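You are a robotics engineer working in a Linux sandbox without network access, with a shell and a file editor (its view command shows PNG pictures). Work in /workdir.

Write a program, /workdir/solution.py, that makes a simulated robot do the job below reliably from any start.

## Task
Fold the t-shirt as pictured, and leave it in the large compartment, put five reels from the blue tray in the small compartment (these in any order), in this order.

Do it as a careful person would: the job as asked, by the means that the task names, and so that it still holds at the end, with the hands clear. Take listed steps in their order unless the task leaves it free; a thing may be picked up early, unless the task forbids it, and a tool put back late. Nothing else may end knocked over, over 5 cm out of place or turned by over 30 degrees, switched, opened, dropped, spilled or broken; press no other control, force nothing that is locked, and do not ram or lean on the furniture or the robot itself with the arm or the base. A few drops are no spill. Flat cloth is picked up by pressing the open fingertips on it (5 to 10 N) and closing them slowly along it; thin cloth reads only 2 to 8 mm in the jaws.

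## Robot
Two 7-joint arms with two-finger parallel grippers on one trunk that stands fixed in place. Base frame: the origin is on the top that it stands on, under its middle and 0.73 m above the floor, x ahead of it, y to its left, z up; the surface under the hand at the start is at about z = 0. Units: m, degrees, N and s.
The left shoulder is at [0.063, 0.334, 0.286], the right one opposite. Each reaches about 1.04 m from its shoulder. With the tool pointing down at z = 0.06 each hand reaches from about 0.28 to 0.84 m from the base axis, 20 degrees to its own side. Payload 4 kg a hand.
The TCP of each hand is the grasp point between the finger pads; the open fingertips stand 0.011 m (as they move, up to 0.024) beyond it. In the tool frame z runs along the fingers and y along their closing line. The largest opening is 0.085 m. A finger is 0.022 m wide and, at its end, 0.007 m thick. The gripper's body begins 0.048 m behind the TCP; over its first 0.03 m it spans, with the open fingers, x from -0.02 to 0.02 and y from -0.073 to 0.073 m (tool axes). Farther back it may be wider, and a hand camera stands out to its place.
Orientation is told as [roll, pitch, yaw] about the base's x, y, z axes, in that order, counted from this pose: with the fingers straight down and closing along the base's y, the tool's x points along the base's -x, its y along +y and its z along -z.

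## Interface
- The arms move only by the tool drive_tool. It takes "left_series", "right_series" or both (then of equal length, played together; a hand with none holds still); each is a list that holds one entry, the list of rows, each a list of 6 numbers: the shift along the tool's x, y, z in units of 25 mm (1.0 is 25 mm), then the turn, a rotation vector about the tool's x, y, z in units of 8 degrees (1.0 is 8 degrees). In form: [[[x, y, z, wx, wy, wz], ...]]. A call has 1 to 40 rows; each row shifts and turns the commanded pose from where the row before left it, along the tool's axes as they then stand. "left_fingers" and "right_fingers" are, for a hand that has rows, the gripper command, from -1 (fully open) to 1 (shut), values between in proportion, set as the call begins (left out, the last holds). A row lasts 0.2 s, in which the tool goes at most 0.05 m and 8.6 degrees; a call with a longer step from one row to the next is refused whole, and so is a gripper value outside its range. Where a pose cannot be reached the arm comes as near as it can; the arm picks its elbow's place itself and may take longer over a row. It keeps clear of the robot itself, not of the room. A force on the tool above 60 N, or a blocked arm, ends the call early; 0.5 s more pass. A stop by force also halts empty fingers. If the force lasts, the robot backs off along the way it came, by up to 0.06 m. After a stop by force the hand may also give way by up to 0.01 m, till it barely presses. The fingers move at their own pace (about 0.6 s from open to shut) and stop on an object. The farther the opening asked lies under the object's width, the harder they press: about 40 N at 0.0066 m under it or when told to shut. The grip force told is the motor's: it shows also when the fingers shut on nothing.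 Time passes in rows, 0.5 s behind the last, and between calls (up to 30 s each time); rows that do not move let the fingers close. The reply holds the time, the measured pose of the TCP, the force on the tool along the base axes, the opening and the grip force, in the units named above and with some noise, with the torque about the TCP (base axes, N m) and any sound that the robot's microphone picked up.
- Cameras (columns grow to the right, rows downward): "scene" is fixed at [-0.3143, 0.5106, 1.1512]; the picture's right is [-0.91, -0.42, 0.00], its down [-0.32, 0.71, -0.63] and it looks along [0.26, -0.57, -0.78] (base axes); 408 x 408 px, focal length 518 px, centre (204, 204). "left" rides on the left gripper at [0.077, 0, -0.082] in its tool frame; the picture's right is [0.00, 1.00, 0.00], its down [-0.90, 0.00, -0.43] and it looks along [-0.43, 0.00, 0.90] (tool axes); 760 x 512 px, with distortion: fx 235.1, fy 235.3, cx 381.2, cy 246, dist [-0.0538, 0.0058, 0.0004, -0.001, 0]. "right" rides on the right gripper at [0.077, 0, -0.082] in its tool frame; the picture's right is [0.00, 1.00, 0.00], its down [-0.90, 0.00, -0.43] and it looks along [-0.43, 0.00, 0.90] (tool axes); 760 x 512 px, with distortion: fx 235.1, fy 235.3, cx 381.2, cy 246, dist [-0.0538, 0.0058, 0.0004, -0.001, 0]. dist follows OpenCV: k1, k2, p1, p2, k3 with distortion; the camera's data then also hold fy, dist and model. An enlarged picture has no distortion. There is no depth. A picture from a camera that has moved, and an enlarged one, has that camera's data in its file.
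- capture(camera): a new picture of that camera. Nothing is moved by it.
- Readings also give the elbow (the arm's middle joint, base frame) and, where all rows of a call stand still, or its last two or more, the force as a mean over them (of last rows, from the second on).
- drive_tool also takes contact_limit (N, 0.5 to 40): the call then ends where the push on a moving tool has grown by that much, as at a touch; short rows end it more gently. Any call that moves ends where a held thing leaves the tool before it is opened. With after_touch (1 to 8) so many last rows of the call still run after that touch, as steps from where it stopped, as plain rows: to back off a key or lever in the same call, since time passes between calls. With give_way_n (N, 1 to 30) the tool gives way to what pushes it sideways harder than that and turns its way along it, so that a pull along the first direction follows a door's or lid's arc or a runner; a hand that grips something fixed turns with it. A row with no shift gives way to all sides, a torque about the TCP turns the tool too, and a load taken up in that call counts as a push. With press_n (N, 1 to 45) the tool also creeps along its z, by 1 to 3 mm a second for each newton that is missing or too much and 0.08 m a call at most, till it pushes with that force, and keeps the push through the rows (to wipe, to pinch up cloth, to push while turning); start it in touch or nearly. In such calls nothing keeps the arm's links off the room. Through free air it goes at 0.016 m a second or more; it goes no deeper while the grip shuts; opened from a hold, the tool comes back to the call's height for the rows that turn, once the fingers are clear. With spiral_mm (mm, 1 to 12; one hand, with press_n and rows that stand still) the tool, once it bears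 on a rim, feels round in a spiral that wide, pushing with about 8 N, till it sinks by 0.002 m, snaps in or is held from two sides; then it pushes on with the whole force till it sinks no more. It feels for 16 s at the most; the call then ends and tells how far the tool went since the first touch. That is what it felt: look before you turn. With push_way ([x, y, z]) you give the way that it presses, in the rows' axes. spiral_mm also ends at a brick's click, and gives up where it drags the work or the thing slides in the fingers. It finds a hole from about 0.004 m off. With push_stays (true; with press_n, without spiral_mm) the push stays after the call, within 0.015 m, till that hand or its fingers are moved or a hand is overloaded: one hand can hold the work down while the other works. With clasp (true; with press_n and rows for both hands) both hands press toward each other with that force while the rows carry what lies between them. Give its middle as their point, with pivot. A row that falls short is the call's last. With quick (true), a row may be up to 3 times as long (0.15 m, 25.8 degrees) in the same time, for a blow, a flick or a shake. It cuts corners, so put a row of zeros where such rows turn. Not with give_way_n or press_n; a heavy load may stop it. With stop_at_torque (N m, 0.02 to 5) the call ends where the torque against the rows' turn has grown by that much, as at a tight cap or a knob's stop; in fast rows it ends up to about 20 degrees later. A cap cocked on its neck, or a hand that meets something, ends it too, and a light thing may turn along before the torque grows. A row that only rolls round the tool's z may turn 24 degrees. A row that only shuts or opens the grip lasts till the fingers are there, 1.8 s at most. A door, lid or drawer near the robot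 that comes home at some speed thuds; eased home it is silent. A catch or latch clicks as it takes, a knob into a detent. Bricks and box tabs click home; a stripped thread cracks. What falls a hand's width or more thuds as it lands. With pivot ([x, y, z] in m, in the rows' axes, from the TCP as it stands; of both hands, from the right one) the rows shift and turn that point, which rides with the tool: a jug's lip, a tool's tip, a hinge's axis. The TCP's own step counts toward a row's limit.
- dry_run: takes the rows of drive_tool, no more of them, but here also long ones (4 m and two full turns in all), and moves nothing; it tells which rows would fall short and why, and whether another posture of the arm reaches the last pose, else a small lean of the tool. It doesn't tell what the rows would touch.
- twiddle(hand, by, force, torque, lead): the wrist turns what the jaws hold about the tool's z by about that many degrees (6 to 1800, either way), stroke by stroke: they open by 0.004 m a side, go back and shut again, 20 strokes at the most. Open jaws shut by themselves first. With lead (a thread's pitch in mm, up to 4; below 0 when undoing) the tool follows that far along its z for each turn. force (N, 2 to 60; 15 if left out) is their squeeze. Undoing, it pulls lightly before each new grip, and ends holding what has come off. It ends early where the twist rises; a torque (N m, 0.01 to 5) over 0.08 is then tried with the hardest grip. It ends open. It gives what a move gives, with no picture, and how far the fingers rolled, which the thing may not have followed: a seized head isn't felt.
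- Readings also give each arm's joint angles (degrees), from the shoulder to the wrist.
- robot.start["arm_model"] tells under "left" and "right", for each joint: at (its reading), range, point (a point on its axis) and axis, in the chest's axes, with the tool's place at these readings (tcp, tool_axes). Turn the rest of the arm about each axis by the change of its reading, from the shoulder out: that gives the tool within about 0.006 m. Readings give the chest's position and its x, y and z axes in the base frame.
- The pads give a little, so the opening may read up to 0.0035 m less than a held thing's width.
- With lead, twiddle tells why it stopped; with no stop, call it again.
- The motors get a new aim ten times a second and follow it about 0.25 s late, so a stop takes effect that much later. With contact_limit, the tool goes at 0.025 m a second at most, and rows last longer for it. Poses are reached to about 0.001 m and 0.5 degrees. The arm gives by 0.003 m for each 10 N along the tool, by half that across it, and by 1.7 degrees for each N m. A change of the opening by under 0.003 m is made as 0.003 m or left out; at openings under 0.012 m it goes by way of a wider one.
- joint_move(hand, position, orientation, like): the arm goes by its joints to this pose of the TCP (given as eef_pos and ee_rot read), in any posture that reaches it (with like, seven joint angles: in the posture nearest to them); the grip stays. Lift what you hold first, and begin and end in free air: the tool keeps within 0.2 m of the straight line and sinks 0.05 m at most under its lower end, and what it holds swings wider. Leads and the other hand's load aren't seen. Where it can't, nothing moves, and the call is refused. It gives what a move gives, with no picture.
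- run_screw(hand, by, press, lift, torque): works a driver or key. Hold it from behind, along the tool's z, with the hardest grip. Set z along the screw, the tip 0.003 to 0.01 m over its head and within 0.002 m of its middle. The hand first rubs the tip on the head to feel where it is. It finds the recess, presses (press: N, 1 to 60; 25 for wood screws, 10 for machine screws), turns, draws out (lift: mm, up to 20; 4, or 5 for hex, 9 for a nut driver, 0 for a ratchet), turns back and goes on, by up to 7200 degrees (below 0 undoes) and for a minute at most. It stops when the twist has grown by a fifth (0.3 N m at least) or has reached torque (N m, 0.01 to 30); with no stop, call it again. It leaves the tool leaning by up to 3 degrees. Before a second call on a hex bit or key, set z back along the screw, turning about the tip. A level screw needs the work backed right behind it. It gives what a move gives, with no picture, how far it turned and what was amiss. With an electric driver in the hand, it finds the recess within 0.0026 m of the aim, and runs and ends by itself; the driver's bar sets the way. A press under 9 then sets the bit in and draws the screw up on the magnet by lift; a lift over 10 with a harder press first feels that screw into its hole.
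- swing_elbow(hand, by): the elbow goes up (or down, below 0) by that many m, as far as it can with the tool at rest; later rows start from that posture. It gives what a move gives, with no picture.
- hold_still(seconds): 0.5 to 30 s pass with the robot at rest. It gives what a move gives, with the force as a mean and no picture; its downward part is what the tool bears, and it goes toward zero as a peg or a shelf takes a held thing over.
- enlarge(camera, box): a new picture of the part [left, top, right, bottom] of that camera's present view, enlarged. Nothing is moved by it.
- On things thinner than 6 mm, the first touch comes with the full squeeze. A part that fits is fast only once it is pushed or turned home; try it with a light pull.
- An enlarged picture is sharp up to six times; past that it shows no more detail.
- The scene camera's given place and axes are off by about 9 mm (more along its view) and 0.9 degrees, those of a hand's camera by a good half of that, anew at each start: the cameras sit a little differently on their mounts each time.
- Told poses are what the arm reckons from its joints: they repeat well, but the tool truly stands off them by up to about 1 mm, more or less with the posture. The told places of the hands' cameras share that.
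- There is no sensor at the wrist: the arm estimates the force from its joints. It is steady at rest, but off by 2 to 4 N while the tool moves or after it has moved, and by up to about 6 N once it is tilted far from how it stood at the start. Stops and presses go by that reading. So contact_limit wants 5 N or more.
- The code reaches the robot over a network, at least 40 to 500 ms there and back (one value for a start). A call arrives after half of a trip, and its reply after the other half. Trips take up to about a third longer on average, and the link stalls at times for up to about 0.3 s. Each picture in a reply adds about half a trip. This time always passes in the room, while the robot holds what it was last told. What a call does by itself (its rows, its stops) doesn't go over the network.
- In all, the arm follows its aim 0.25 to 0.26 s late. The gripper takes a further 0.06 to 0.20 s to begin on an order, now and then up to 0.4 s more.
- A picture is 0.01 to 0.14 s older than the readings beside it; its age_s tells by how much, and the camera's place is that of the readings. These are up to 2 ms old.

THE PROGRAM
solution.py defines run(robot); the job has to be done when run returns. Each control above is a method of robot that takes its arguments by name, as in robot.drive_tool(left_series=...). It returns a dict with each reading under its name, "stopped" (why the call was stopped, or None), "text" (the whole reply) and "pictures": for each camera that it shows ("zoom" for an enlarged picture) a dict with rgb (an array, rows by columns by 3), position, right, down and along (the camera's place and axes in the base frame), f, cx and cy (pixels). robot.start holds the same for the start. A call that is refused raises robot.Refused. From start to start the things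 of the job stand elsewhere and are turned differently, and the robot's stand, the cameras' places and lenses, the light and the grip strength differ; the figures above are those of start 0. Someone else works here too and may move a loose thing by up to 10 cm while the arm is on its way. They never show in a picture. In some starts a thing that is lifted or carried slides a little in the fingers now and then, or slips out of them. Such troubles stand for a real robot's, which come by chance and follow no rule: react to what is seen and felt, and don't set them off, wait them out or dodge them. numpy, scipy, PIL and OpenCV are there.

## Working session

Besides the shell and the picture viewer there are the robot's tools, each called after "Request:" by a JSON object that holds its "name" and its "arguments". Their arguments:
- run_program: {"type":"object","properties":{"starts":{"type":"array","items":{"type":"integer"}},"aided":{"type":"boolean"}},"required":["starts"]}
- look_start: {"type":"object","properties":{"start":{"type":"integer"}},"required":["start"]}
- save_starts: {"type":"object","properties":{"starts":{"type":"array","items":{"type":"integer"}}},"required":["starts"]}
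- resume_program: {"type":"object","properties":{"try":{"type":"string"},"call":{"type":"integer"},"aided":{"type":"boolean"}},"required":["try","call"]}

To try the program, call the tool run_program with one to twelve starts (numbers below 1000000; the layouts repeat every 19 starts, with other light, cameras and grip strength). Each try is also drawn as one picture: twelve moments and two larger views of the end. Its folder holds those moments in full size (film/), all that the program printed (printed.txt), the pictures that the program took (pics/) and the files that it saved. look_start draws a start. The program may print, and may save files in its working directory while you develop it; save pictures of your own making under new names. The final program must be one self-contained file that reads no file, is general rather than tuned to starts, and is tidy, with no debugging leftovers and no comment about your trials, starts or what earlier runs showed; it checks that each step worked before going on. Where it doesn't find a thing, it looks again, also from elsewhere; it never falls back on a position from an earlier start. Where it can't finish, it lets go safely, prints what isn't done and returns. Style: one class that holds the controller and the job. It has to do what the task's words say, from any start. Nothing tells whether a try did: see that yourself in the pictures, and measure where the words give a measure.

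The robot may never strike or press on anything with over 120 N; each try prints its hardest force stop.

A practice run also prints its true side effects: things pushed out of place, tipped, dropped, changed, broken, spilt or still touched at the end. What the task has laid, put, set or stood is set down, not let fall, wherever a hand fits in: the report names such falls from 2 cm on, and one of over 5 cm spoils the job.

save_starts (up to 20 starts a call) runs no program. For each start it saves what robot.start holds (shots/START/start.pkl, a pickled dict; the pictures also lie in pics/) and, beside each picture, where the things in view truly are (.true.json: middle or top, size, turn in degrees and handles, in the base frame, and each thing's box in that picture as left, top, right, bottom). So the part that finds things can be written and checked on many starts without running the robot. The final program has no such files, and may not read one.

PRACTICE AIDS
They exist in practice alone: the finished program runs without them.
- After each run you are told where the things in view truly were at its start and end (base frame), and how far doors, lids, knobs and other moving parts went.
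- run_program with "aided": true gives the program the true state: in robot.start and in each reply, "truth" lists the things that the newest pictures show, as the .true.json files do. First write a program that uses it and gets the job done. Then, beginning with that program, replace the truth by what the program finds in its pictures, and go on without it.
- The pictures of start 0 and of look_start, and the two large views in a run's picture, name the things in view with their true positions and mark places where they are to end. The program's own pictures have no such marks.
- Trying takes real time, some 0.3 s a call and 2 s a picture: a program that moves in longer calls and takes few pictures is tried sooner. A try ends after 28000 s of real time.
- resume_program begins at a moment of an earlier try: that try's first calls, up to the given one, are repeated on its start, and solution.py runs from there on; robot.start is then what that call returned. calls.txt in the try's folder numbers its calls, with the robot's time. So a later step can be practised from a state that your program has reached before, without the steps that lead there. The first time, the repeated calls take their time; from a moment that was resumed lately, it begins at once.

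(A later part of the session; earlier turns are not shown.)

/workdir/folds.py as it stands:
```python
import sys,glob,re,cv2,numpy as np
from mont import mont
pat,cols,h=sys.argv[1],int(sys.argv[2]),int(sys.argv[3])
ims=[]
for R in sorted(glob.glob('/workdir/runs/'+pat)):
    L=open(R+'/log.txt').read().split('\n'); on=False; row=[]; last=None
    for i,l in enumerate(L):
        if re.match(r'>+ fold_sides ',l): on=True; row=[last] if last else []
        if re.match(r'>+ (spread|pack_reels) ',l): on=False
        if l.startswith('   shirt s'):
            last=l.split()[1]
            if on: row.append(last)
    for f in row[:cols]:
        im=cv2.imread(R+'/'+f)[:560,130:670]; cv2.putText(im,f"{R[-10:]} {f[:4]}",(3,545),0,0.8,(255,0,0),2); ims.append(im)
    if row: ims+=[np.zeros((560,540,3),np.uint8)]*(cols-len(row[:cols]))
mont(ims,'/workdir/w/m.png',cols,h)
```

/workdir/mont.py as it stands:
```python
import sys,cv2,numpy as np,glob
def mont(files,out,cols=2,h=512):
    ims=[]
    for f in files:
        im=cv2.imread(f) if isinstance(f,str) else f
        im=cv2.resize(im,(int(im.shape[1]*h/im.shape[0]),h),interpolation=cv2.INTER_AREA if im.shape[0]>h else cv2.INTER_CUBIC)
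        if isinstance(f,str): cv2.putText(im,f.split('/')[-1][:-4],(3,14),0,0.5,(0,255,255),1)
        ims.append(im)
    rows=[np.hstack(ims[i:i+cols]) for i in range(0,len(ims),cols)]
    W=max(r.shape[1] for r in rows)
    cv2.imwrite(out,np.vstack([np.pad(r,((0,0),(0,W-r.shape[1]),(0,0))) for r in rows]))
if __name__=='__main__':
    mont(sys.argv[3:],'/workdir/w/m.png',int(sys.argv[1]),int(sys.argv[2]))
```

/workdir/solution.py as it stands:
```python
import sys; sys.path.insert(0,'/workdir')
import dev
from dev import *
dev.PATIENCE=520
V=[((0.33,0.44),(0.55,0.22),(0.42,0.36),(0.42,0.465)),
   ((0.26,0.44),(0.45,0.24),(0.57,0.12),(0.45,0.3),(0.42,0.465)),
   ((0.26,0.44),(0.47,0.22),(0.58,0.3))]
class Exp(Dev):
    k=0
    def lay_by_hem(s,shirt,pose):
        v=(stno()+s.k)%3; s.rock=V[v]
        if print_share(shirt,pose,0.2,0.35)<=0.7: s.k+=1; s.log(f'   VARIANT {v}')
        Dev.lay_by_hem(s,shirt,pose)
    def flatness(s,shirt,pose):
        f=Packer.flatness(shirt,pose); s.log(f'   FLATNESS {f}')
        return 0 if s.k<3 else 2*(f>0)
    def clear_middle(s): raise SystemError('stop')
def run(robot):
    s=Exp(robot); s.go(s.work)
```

View /workdir/w/m.png

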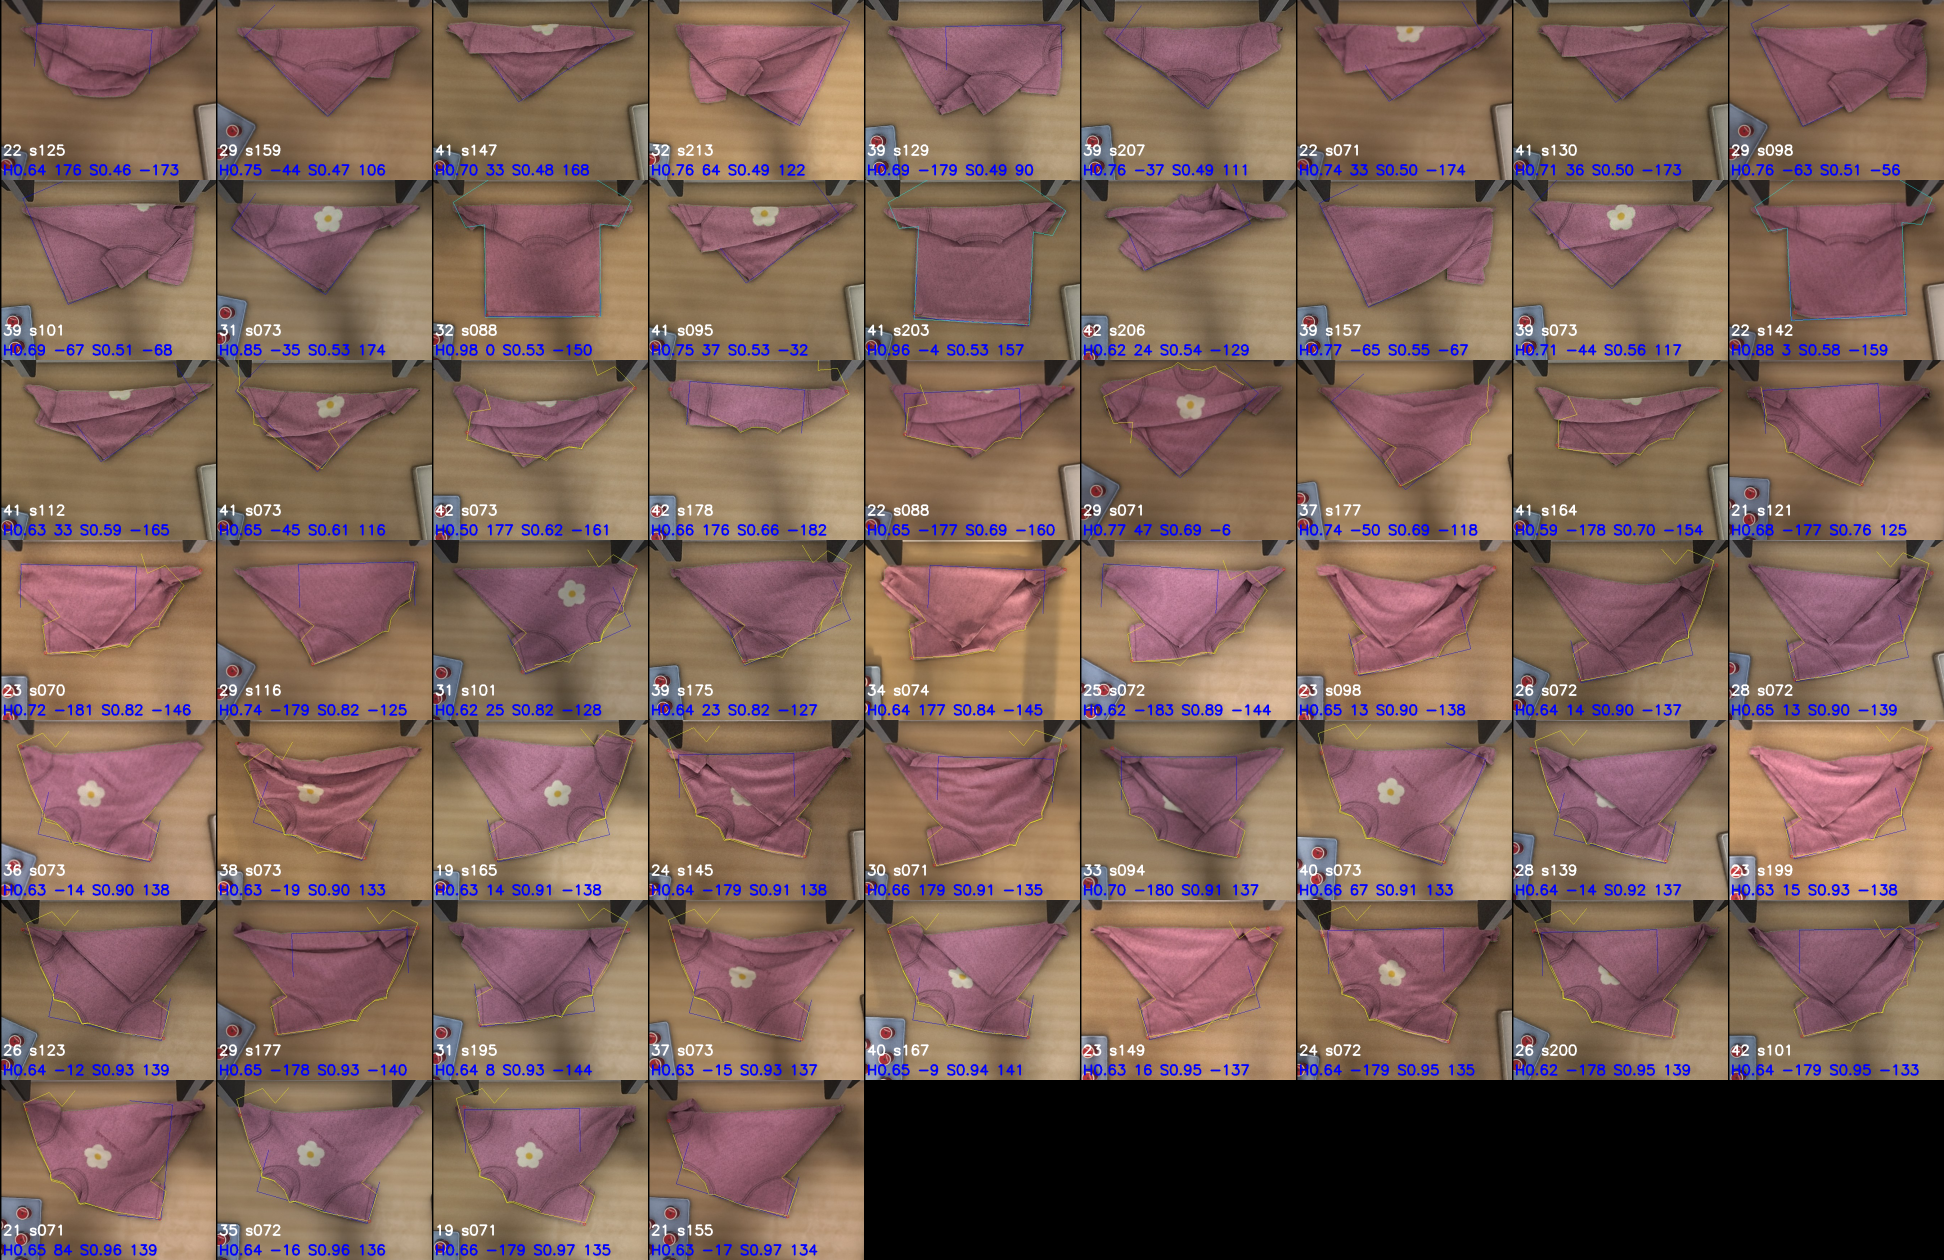

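```bash
cd /workdir && grep -A75 '> turn_into_tray' runs/025_start35/log.txt | cut -c1-210; cat src/14_find.py | sed -n 75,104p
```

```text
>>> turn_into_tray @173 399s pose[0.373,-0.141,5.580] w[182,183,186,188,193,194,195,194,186] near[-4,-3,-2,-2,0,4,6,9,12] far[215,208,209,201,202,208,215,215,223]
#174 403s/2945 l [449,201,300] [0,0,-180] F[-1,0,0] g84.7 q[25,14,9,91,-2,74,-15] 
>>>> slide_tray @174 403s [0.305,-0.360,0.000]
#175 405s/2948 r [209,-694,193] [0,0,-176] F[-3,-2,-4] g60.0 q[-61,18,8,106,-3,55,76] 
#176 405s capture right
   refine kit tray [0.159,-0.583,4.022] -> [0.162,-0.584,4.238] true [0.161,-0.582,4.000]
#177 407s/2952 r [208,-697,59] [0,0,-176] F[-3,-1,-3] g18.8 q[-63,33,6,115,-6,31,78] 
>>>>> feel_to @177 407s right ([0.209,-0.696,0.034],<(3, 3)>)
#178 409s/2955 r [208,-696,34] [0,0,-176] F[-2,0,-1] g18.8 q[-64,36,5,116,-7,27,79] 
<<<<< feel_to 0.001
#179 410s/2957 r [208,-696,34] [0,0,-176] F[-2,-1,0] g2.9 q[-64,36,5,116,-7,27,79] 
#180 414s/2967 r [343,-475,34] [0,0,-180] F[-1,-2,0] g2.9 q[-21,31,8,131,-14,17,41] 
#181 415s/2970 r [343,-475,33] [0,0,-180] F[-2,0,-2] g18.0 q[-21,32,8,131,-14,17,42] 
#182 416s/2971 r [343,-474,84] [0,0,-180] F[-2,-2,0] g18.0 q[-15,23,14,128,-11,28,39] 
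#183 418s/2974 r [344,-475,194] [0,0,-180] F[-3,-1,-2] g60.3 q[-14,9,14,119,-3,51,31] 
#184 418s capture right
   refine kit tray [0.305,-0.360,0.000] -> [0.304,-0.361,0.229] true [0.302,-0.358,0.000]
>>>> measure_packet @184 418s [0.373,-0.141,5.580]
#185 419s/2978 r [450,-550,299] [0,0,-180] F[-3,-2,0] g60.3 q[-18,19,15,84,-5,76,34] 
#186 423s/2982 l [375,-151,390] [0,5,0] F[0,0,-1] g84.7 q[49,46,-27,22,16,114,117] 
#187 423s enlarge left
   shirt s187.jpg mid[481,-131] area 0.039 print 0.00
<<<< measure_packet pose[0.373,-0.143,6.196] w[183,184,186,189,192,194,194,197,185] near[-4,-3,-2,0,0,3,7,10,13] far[215,207,209,202,203,209,215,217,224]
#188 427s/2990 l [450,202,301] [0,0,-180] F[1,1,0] g84.7 q[32,14,18,91,-4,74,-13] 
#189 430s/2995 l [373,-70,72] [15,-10,-87] F[0,2,0] g44.7 q[90,44,51,112,-59,30,-97] 
#189 430s/2995 r [391,-212,74] [-15,-11,99] F[-3,-3,-2] g45.5 q[-4,26,-19,138,-62,1,-32] 
#190 432s/3005 l [376,-71,30] [15,-11,-87] F[0,0,0] g45.2 q[85,47,43,113,-68,24,-89] 
#190 432s/3005 r [390,-213,30] [-15,-10,99] F[-1,2,-1] g45.5 q[-19,42,-41,140,-57,-19,-34] 
   S top 55 own [[586,-159,3],[585,-23,2],[496,-184,14],[469,-104,7]] neck [577,-141,3] open 0.27
#191 433s/3034 l [383,-71,32] [15,-11,-87] F[-2,2,7] g4.9 q[84,47,43,112,-68,24,-88] 
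#191 433s/3034 r [400,-212,30] [-16,-11,100] F[1,-1,7] g9.3 q[-18,41,-40,138,-57,-18,-33] 
   S top 53 own [[580,-163,3],[574,-21,2],[489,-185,14],[466,-105,7]] neck [573,-145,2] open 0.26
#192 437s/3091 l [463,-62,265] [0,-11,-84] F[0,0,0] g4.3 q[70,38,57,74,-42,79,-110] 
#192 437s/3091 r [479,-203,266] [0,-11,96] F[-1,0,-1] g8.1 q[35,21,37,92,-24,73,-76] 
   S top 270 own [[494,-186,61],[518,-28,51],[486,-185,141],[456,-107,159]] neck [471,-160,53] open 0.1
#193 442s/3151 l [223,-288,268] [0,-11,-90] F[-1,0,0] g4.3 q[96,46,55,58,-44,82,-141] 
#193 442s/3151 r [224,-432,270] [0,-11,90] F[-1,-2,0] g8.1 q[22,-17,52,123,4,72,-63] 
   S top 274 own [[243,-416,65],[276,-261,52],[234,-414,144],[211,-333,163]] neck [222,-389,57] open 0.1
#194 445s/3200 l [414,-288,45] [-7,-11,-88] F[-2,0,2] g4.3 q[68,70,45,44,-57,76,-125] 
#194 445s/3200 r [414,-431,44] [7,-11,89] F[-2,0,4] g8.1 q[8,46,47,111,-46,58,-24] 
   S top 50 own [[263,-427,12],[278,-255,6],[324,-414,20],[336,-331,20]] neck [242,-393,6] open 0.27
#195 446s/3225 l [414,-287,44] [-7,-11,-88] F[-2,0,1] g25.5 q[68,70,45,44,-57,76,-125] 
#195 446s/3225 r [414,-431,44] [7,-11,89] F[-2,0,-2] g24.9 q[8,46,47,111,-46,58,-24] 
   S top 51 own [[262,-427,10],[278,-255,6],[322,-414,21],[333,-332,20]] neck [240,-394,6] open 0.28
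#196 448s/3240 l [438,-287,104] [-7,-11,-88] F[0,2,0] g25.5 q[64,69,45,33,-54,84,-130] 
#196 448s/3240 r [437,-430,103] [7,-11,89] F[-2,0,-1] g24.9 q[11,41,50,105,-40,66,-32] 
   S top 54 own [[267,-426,10],[278,-252,6],[329,-414,20],[341,-331,20]] neck [246,-393,6] open 0.29
#197 452s/3245 l [450,200,300] [0,0,-180] F[0,1,1] g25.5 q[3,16,-20,89,5,74,-24] 
#197 452s/3245 r [450,-550,300] [0,0,180] F[-2,-2,-3] g24.9 q[-8,20,31,84,-11,77,39] 
>>> slide_tray @197 452s [0.370,-0.155,0.000]
#198 454s/3248 r [343,-476,195] [0,0,-180] F[-2,-1,-2] g60.0 q[-2,10,29,119,-6,52,35] 
#199 454s capture right
   refine kit tray [0.304,-0.361,0.229] -> [0.304,-0.361,0.238] true [0.302,-0.358,0.000]
#200 456s/3253 r [344,-477,60] [0,0,-180] F[-1,-1,-1] g17.7 q[-12,28,19,129,-22,25,50] 
>>>> feel_to @200 456s right ([0.344,-0.476,0.034],<(3, 3)>)
#201 457s/3265 r [343,-476,34] [0,0,-180] F[-2,-1,0] g17.7 q[-16,32,15,130,-25,19,53] 
   S top 53 own [[267,-425,11],[278,-252,6],[329,-413,20],[341,-331,20]] neck [246,-393,6] open 0.29
<<<< feel_to 0.001
#202 458s/3279 r [343,-476,34] [0,0,-180] F[0,0,0] g2.9 q[-16,32,15,131,-25,19,53] 
   S top 53 own [[267,-425,10],[278,-254,6],[328,-414,20],[341,-332,20]] neck [246,-393,6] open 0.29
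#203 461s/3312 r [409,-270,34] [0,0,180] F[-3,-2,1] g2.9 q[26,35,23,124,-31,26,21] 
   S top 53 own [[333,-220,10],[345,-48,6],[394,-208,20],[407,-126,20]] neck [312,-187,6] open 0.29
#204 462s/3324 r [409,-269,34] [0,0,180] F[-1,-2,-1] g18.0 q[26,35,23,124,-31,26,21] 
   S top 53 own [[333,-219,10],[345,-47,6],[394,-208,20],[407,-126,20]] neck [312,-187,6] open 0.29
#205 463s/3335 r [409,-270,84] [0,0,180] F[-3,-1,-2] g18.0 q[31,28,29,122,-24,34,15] 
   S top 53 own [[333,-219,9],[345,-47,6],[394,-208,20],[407,-126,20]] neck [312,-187,6] open 0.29
#206 465s/3339 r [410,-271,194] [0,0,180] F[-1,-2,-1] g60.9 q[39,16,36,113,-11,54,3] 
#207 465s capture right
   refine kit tray [0.370,-0.155,0.000] -> [0.371,-0.155,0.089] true [0.369,-0.153,0.000]
>>> inspect @207 465s 
>>>> measure_packet @207 465s [0.371,-0.155,0.089] 0.018
#208 468s/3344 r [450,-548,298] [0,0,-180] F[-1,0,0] g60.9 q[0,22,43,84,-15,78,44] 
>>>>> set_upright @208 468s right [0.450,-0.550,0.300] <(3, 3)>
#209 471s/3348 rJ [450,-550,300] [0,0,-180] F[-3,-2,-2] g60.9 q[-29,19,0,83,0,76,30] 
#210 475s/3353 l [375,-151,389] [0,5,0] F[1,1,1] g84.7 q[45,50,-54,22,38,117,112] 
#211 475s enlarge left
        eye, line, point, tangent = map(np.array, zip(*sightings))

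        def misses(p):
            normal = np.cross(line, tangent @ turn(UP, p[2]).T)
            return np.sum((placed(p, point) - eye) * normal, 1) / np.linalg.norm(normal, axis=1)
        pose = least_squares(lambda p, guess: np.r_[misses(p), (p - guess) * [0.02, 0.02, 1e-4]], pose, args=(pose,),
                             loss="cauchy", f_scale=reach / 5, x_scale=[1, 1, 300]).x
    across = np.abs(tangent[np.abs(misses(pose)) < 0.003, 1]) > 0.7
    return pose if min(across.sum(), (~across).sum()) >= 6 and len(across) >= 20 else None


def reels_in(cam, area):
    """The middles of the reels that stand upright in the area: red discs with a pale rim."""
    view = top_view(cam, area, REEL_TOP)
    red = np.clip(view.tint[..., 0] - 1.2 * np.maximum(view.tint[..., 1] - 0.25, 0), 0, 0.6)
    light = np.log(view.light + 4)
    rows, columns = np.mgrid[-18:19, -18:19]
    radius, angle = np.hypot(rows, columns), np.degrees(np.arctan2(rows, columns)) % 360

    def ring(image, inner, outer, part=True):
        kernel = ((radius >= inner) & (radius < outer) & part).astype(np.float32)
        return cv2.filter2D(image.astype(np.float32), -1, kernel / kernel.sum())
    face = ring(red, 4, 12)
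    rims = np.array([face - ring(red, 14, 17, part) + ring(light, 14, 16.5, part) - ring(light, 5, 12)
                     for part in (angle // 60 == k for k in range(6))])
    score = rims.mean(0)
    peaks = ((score == cv2.dilate(score, disc(20))) & (score > 0.35) & (rims.min(0) > 0.18) & (face > 0.3)
             & (ring(view.seen, 0, 17) > 0.9))
    return list(view.xy[peaks])
```

```bash
cd /workdir && ls old; grep -n -A26 'def lay_by_hem' runs/023_start19/solution.py old/src_023/70_spread.py 2>/dev/null | cut -c1-200 | head -60; cat lays.py; python lays.py '023_start[12][91456]' 6 300
```

```text
dev1.py
src1
src_023
src_025
old/src_023/70_spread.py:140:    def lay_by_hem(self, shirt, pose):
old/src_023/70_spread.py-141-        """Hang the shirt from its hem, and lay it face down with the collar toward the wall."""
old/src_023/70_spread.py-142-        face_up = print_share(shirt, pose, 0.2, 0.35) > 0.7
old/src_023/70_spread.py-143-        self.take_hem(shirt, pose)
old/src_023/70_spread.py-144-        for _ in range(4):
old/src_023/70_spread.py-145-            span = self.tips("left") - self.tips("right")
old/src_023/70_spread.py-146-            half, angle = min(np.linalg.norm(span), 0.292) / 2, bearing(span) - 90
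old/src_023/70_spread.py-147-            angle = (angle + 180) % 360 - 180
old/src_023/70_spread.py-148-            way = [self.straight_up(HANDS, max(0.13, self.tips("left")[2]))]
old/src_023/70_spread.py-149-            way += [self.facing((0.41, MIDDLE + 0.0005 * a), 0.465, half, a)
old/src_023/70_spread.py-150-                    for a in np.linspace(angle if abs(angle) > 30 else 0.0, 0.0, 1 + int(abs(angle) / 40))]
old/src_023/70_spread.py-151-            if face_up:
old/src_023/70_spread.py-152-                self.swap_hem(way, half)
old/src_023/70_spread.py-153-                face_up = False
old/src_023/70_spread.py-154-                continue
old/src_023/70_spread.py-155-            way += [self.facing((x, MIDDLE), z, half, lean=lean) for x, z, lean in
old/src_023/70_spread.py-156-                    ((0.595, 0.44, 0.45), (0.595, 0.4, 0.45), (0.525, 0.33, 0.3), (0.37, 0.18, 0.0))]
old/src_023/70_spread.py-157-            self.carry(way, 0.22)
old/src_023/70_spread.py-158-            seen = shirt_in(self.picture("left"))
old/src_023/70_spread.py-159-            face_up = bool(seen) and np.sum(seen.pale & seen.mask) * seen.view.res ** 2 > 0.3 * PRINT_AREA
old/src_023/70_spread.py-160-            if not face_up:
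old/src_023/70_spread.py-161-                break
old/src_023/70_spread.py-162-        self.carry([self.facing((x, MIDDLE), z, half) for x, z in ((0.26, 0.08), (0.185, 0.018))])
old/src_023/70_spread.py-163-        self.release(HANDS, gap=0.04)
old/src_023/70_spread.py-164-
old/src_023/70_spread.py-165-    def swap_hem(self, way, half):
old/src_023/70_spread.py-166-        """Give the hanging shirt a quarter turn, lay it down, and take each corner with the other hand."""
import sys,glob,re,cv2
from mont import mont
pat,cols,h=sys.argv[1],int(sys.argv[2]),int(sys.argv[3]); a=int(sys.argv[4]) if len(sys.argv)>4 else 0
ims=[]
for R in sorted(glob.glob('/workdir/runs/'+pat)):
    L=open(R+'/log.txt').read().split('\n'); on=None; v='swap'
    for i,l in enumerate(L):
        if 'VARIANT' in l: v=l.split()[1]
        if re.match(r'>+ lay_by_hem ',l): on=v; v='swap'
        if on and l.startswith('   shirt s') and L[i+1].startswith('   match 4'):
            f=l.split()[1]; im=cv2.imread(R+'/'+f)[:560,70:730]; fl=[m.split()[1] for m in L[i:i+5] if 'FLATNESS' in m]
            t=f"{R[-2:]} {f[:4]} V{on} {' '.join(L[i+1].split()[2:])} F{''.join(fl)}"
            cv2.putText(im,t,(3,545),0,0.68,(255,0,0),2); ims.append(im); on=None
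print(len(ims)); mont(ims[a:a+20],'/workdir/w/m.png',cols,h)
27
```

View /workdir/w/m.png

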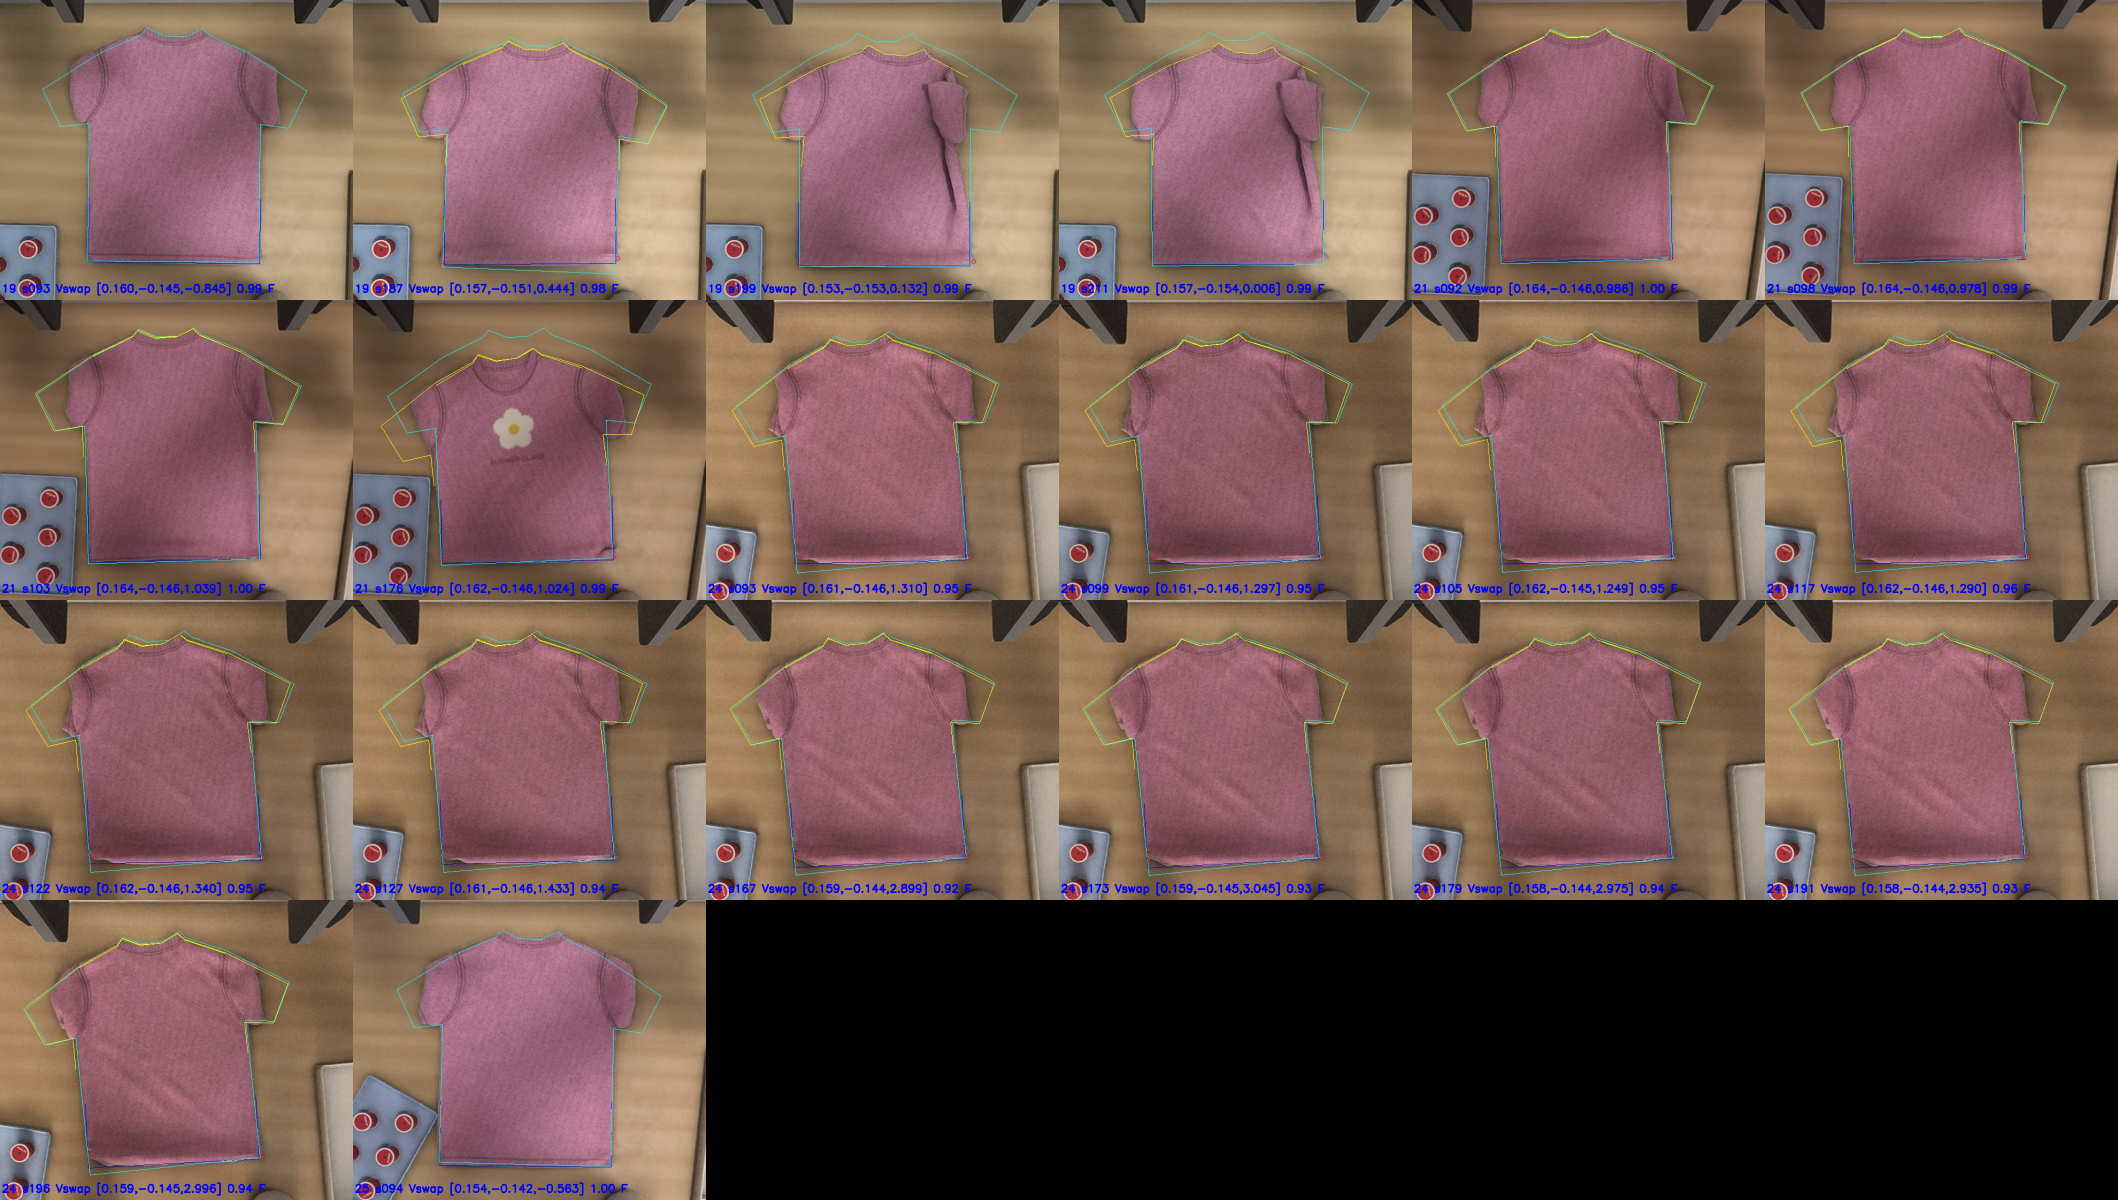

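```bash
cd /workdir && grep -A14 'def take_hem' old/src_023/70_spread.py; diff old/src_023/75_fold.py src/75_fold.py; python folds.py '02[34]_start*' 6 300; grep -E '> (take_hem|pinch)|^#8[2-9]|^#9[0-3]' runs/023_start19/log.txt | sed -n 5,30p | cut -c1-160
```

```text
    def take_hem(self, shirt, pose, radius=0.03, swapped=False):
        """Take the hem's corners, each with the hand of its side or with the other."""
        grips = {}
        for hand, s in SIDE.items():
            s = -s if swapped else s
            along, inward = heading(pose[2]), -s * heading(pose[2] + 90)
            corner = tip_near(shirt, placed(pose, (0.0, s * HEM_HALF)), -along - inward, radius)
            grips[hand] = self.fingers_at(hand, corner + 0.01 * along + 0.015 * inward, 0.0, inward, level=True)
        self.pinch(grips)

    def lay_by_hem(self, shirt, pose):
        """Hang the shirt from its hem, and lay it face down with the collar toward the wall."""
        face_up = print_share(shirt, pose, 0.2, 0.35) > 0.7
        self.take_hem(shirt, pose)
        for _ in range(4):
24c24
<         self.pinch({near: self.fingers_at(near, spot(0.018, 0.152), 0.0, ahead, (-0.28 * (side < 0), 0), True),
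---
>         self.pinch({near: self.fingers_at(near, spot(0.018, 0.152), 0.0, ahead, (-0.28 if side < 0 else -0.15, 0), True),
37a38,39
>         if side * own(pose, tip)[1] < crease + 0.012:
>             return self.release([near], 0.018 * inward)
73c75,76
<         pose, leans = strip.pose, (20, 20)
---
>         pose, leans = strip.pose, (23, 24)
>         grips = self.abreast(pose, 0.007, 0.0, leans)
75c78,79
<         self.pinch(self.abreast(pose, 0.007, 0.0, leans), 0.034)
---
>         self.set_upright("right", *raised(grips["right"], 0.11), 35)
>         self.pinch(grips, 0.034)
88c92
<         self.carry([self.abreast(end, x, z, leans, tilt) for x, z, tilt in
---
>         self.carry([self.abreast(end, x, z, (18, 16), tilt) for x, z, tilt in
>>>>> take_hem @81 174s shirt [0.260,-0.144,-2.203]
>>>>>> pinch @81 174s {left:([0.277,-0.012,0.024],<(3, 3)>),right:([0.270,-0.282,0.023],<(3, 3)>)}
#82 178s/1476 l [279,-12,55] [0,0,88] F[-1,2,2] g32.5 q[65,34,10,113,-11,32,46] 
#82 178s/1476 r [270,-282,54] [0,-19,-92] F[-1,1,1] g31.9 q[8,34,-34,139,55,40,-4] 
#83 180s/1489 l [278,-13,26] [0,0,88] F[-1,1,4] g32.5 q[64,38,9,114,-12,28,46] 
#83 180s/1489 r [271,-283,27] [0,-19,-92] F[0,-1,5] g31.9 q[12,39,-29,140,63,37,-13] 
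#84 186s/1554 l [278,-13,27] [0,0,88] F[1,2,5] g3.2 q[64,38,9,114,-12,28,46] 
#84 186s/1554 r [271,-282,28] [0,-19,-92] F[2,-1,7] g4.1 q[12,38,-29,140,63,36,-13] 
#85 193s/1616 l [369,-11,202] [0,0,90] F[1,1,0] g2.9 q[59,26,17,93,-8,61,50] 
#85 193s/1616 r [370,-288,202] [0,0,-90] F[2,0,1] g3.5 q[-48,25,-75,116,28,60,49] 
#86 193s capture left
#87 195s/1646 l [185,-11,43] [0,0,90] F[0,0,-1] g2.9 q[78,33,12,122,-15,25,35] 
#87 195s/1646 r [194,-287,40] [-23,-6,-90] F[2,0,0] g3.5 q[-18,45,-48,139,43,41,20] 
#88 196s/1656 l [185,-11,43] [0,0,90] F[0,0,-1] g40.0 q[78,33,11,122,-15,26,35] 
#88 196s/1656 r [194,-287,39] [-23,-6,-90] F[2,0,0] g39.7 q[-18,45,-48,139,43,41,21] 
#89 198s/1660 l [185,-10,103] [0,0,90] F[-1,2,1] g40.0 q[81,25,15,119,-10,36,31] 
#89 198s/1660 r [194,-287,99] [-23,-6,-90] F[1,-2,0] g39.7 q[-28,36,-60,136,30,52,30] 
#90 200s/1663 l [330,171,330] [0,0,-180] F[0,1,-1] g40.0 q[69,0,39,102,0,77,-29] 
#90 200s/1663 r [331,-520,330] [0,0,-180] F[2,-1,1] g39.7 q[-76,6,-45,97,4,78,30] 
#91 202s/1666 rJ [331,-520,330] [0,0,-180] F[2,-2,1] g39.7 q[-51,4,-17,98,1,78,33] 
#92 206s/1671 l [375,-149,390] [0,5,0] F[1,1,0] g85.3 q[52,45,-9,23,3,114,122] 
#93 206s enlarge left
>>>>> pinch @94 210s {left:([0.186,-0.297,0.023],<(3, 3)>),right:([0.487,-0.298,0.024],<(3, 3)>)} 0.028
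>>>>> pinch @102 228s {right:([0.452,-0.258,0.024],<(3, 3)>)} 0.028
>>>>> pinch @112 250s {right:([0.175,-0.001,0.024],<(3, 3)>),left:([0.482,-0.001,0.024],<(3, 3)>)} 0.028
>>>>> pinch @120 264s {left:([0.464,-0.048,0.024],<(3, 3)>)} 0.028
```

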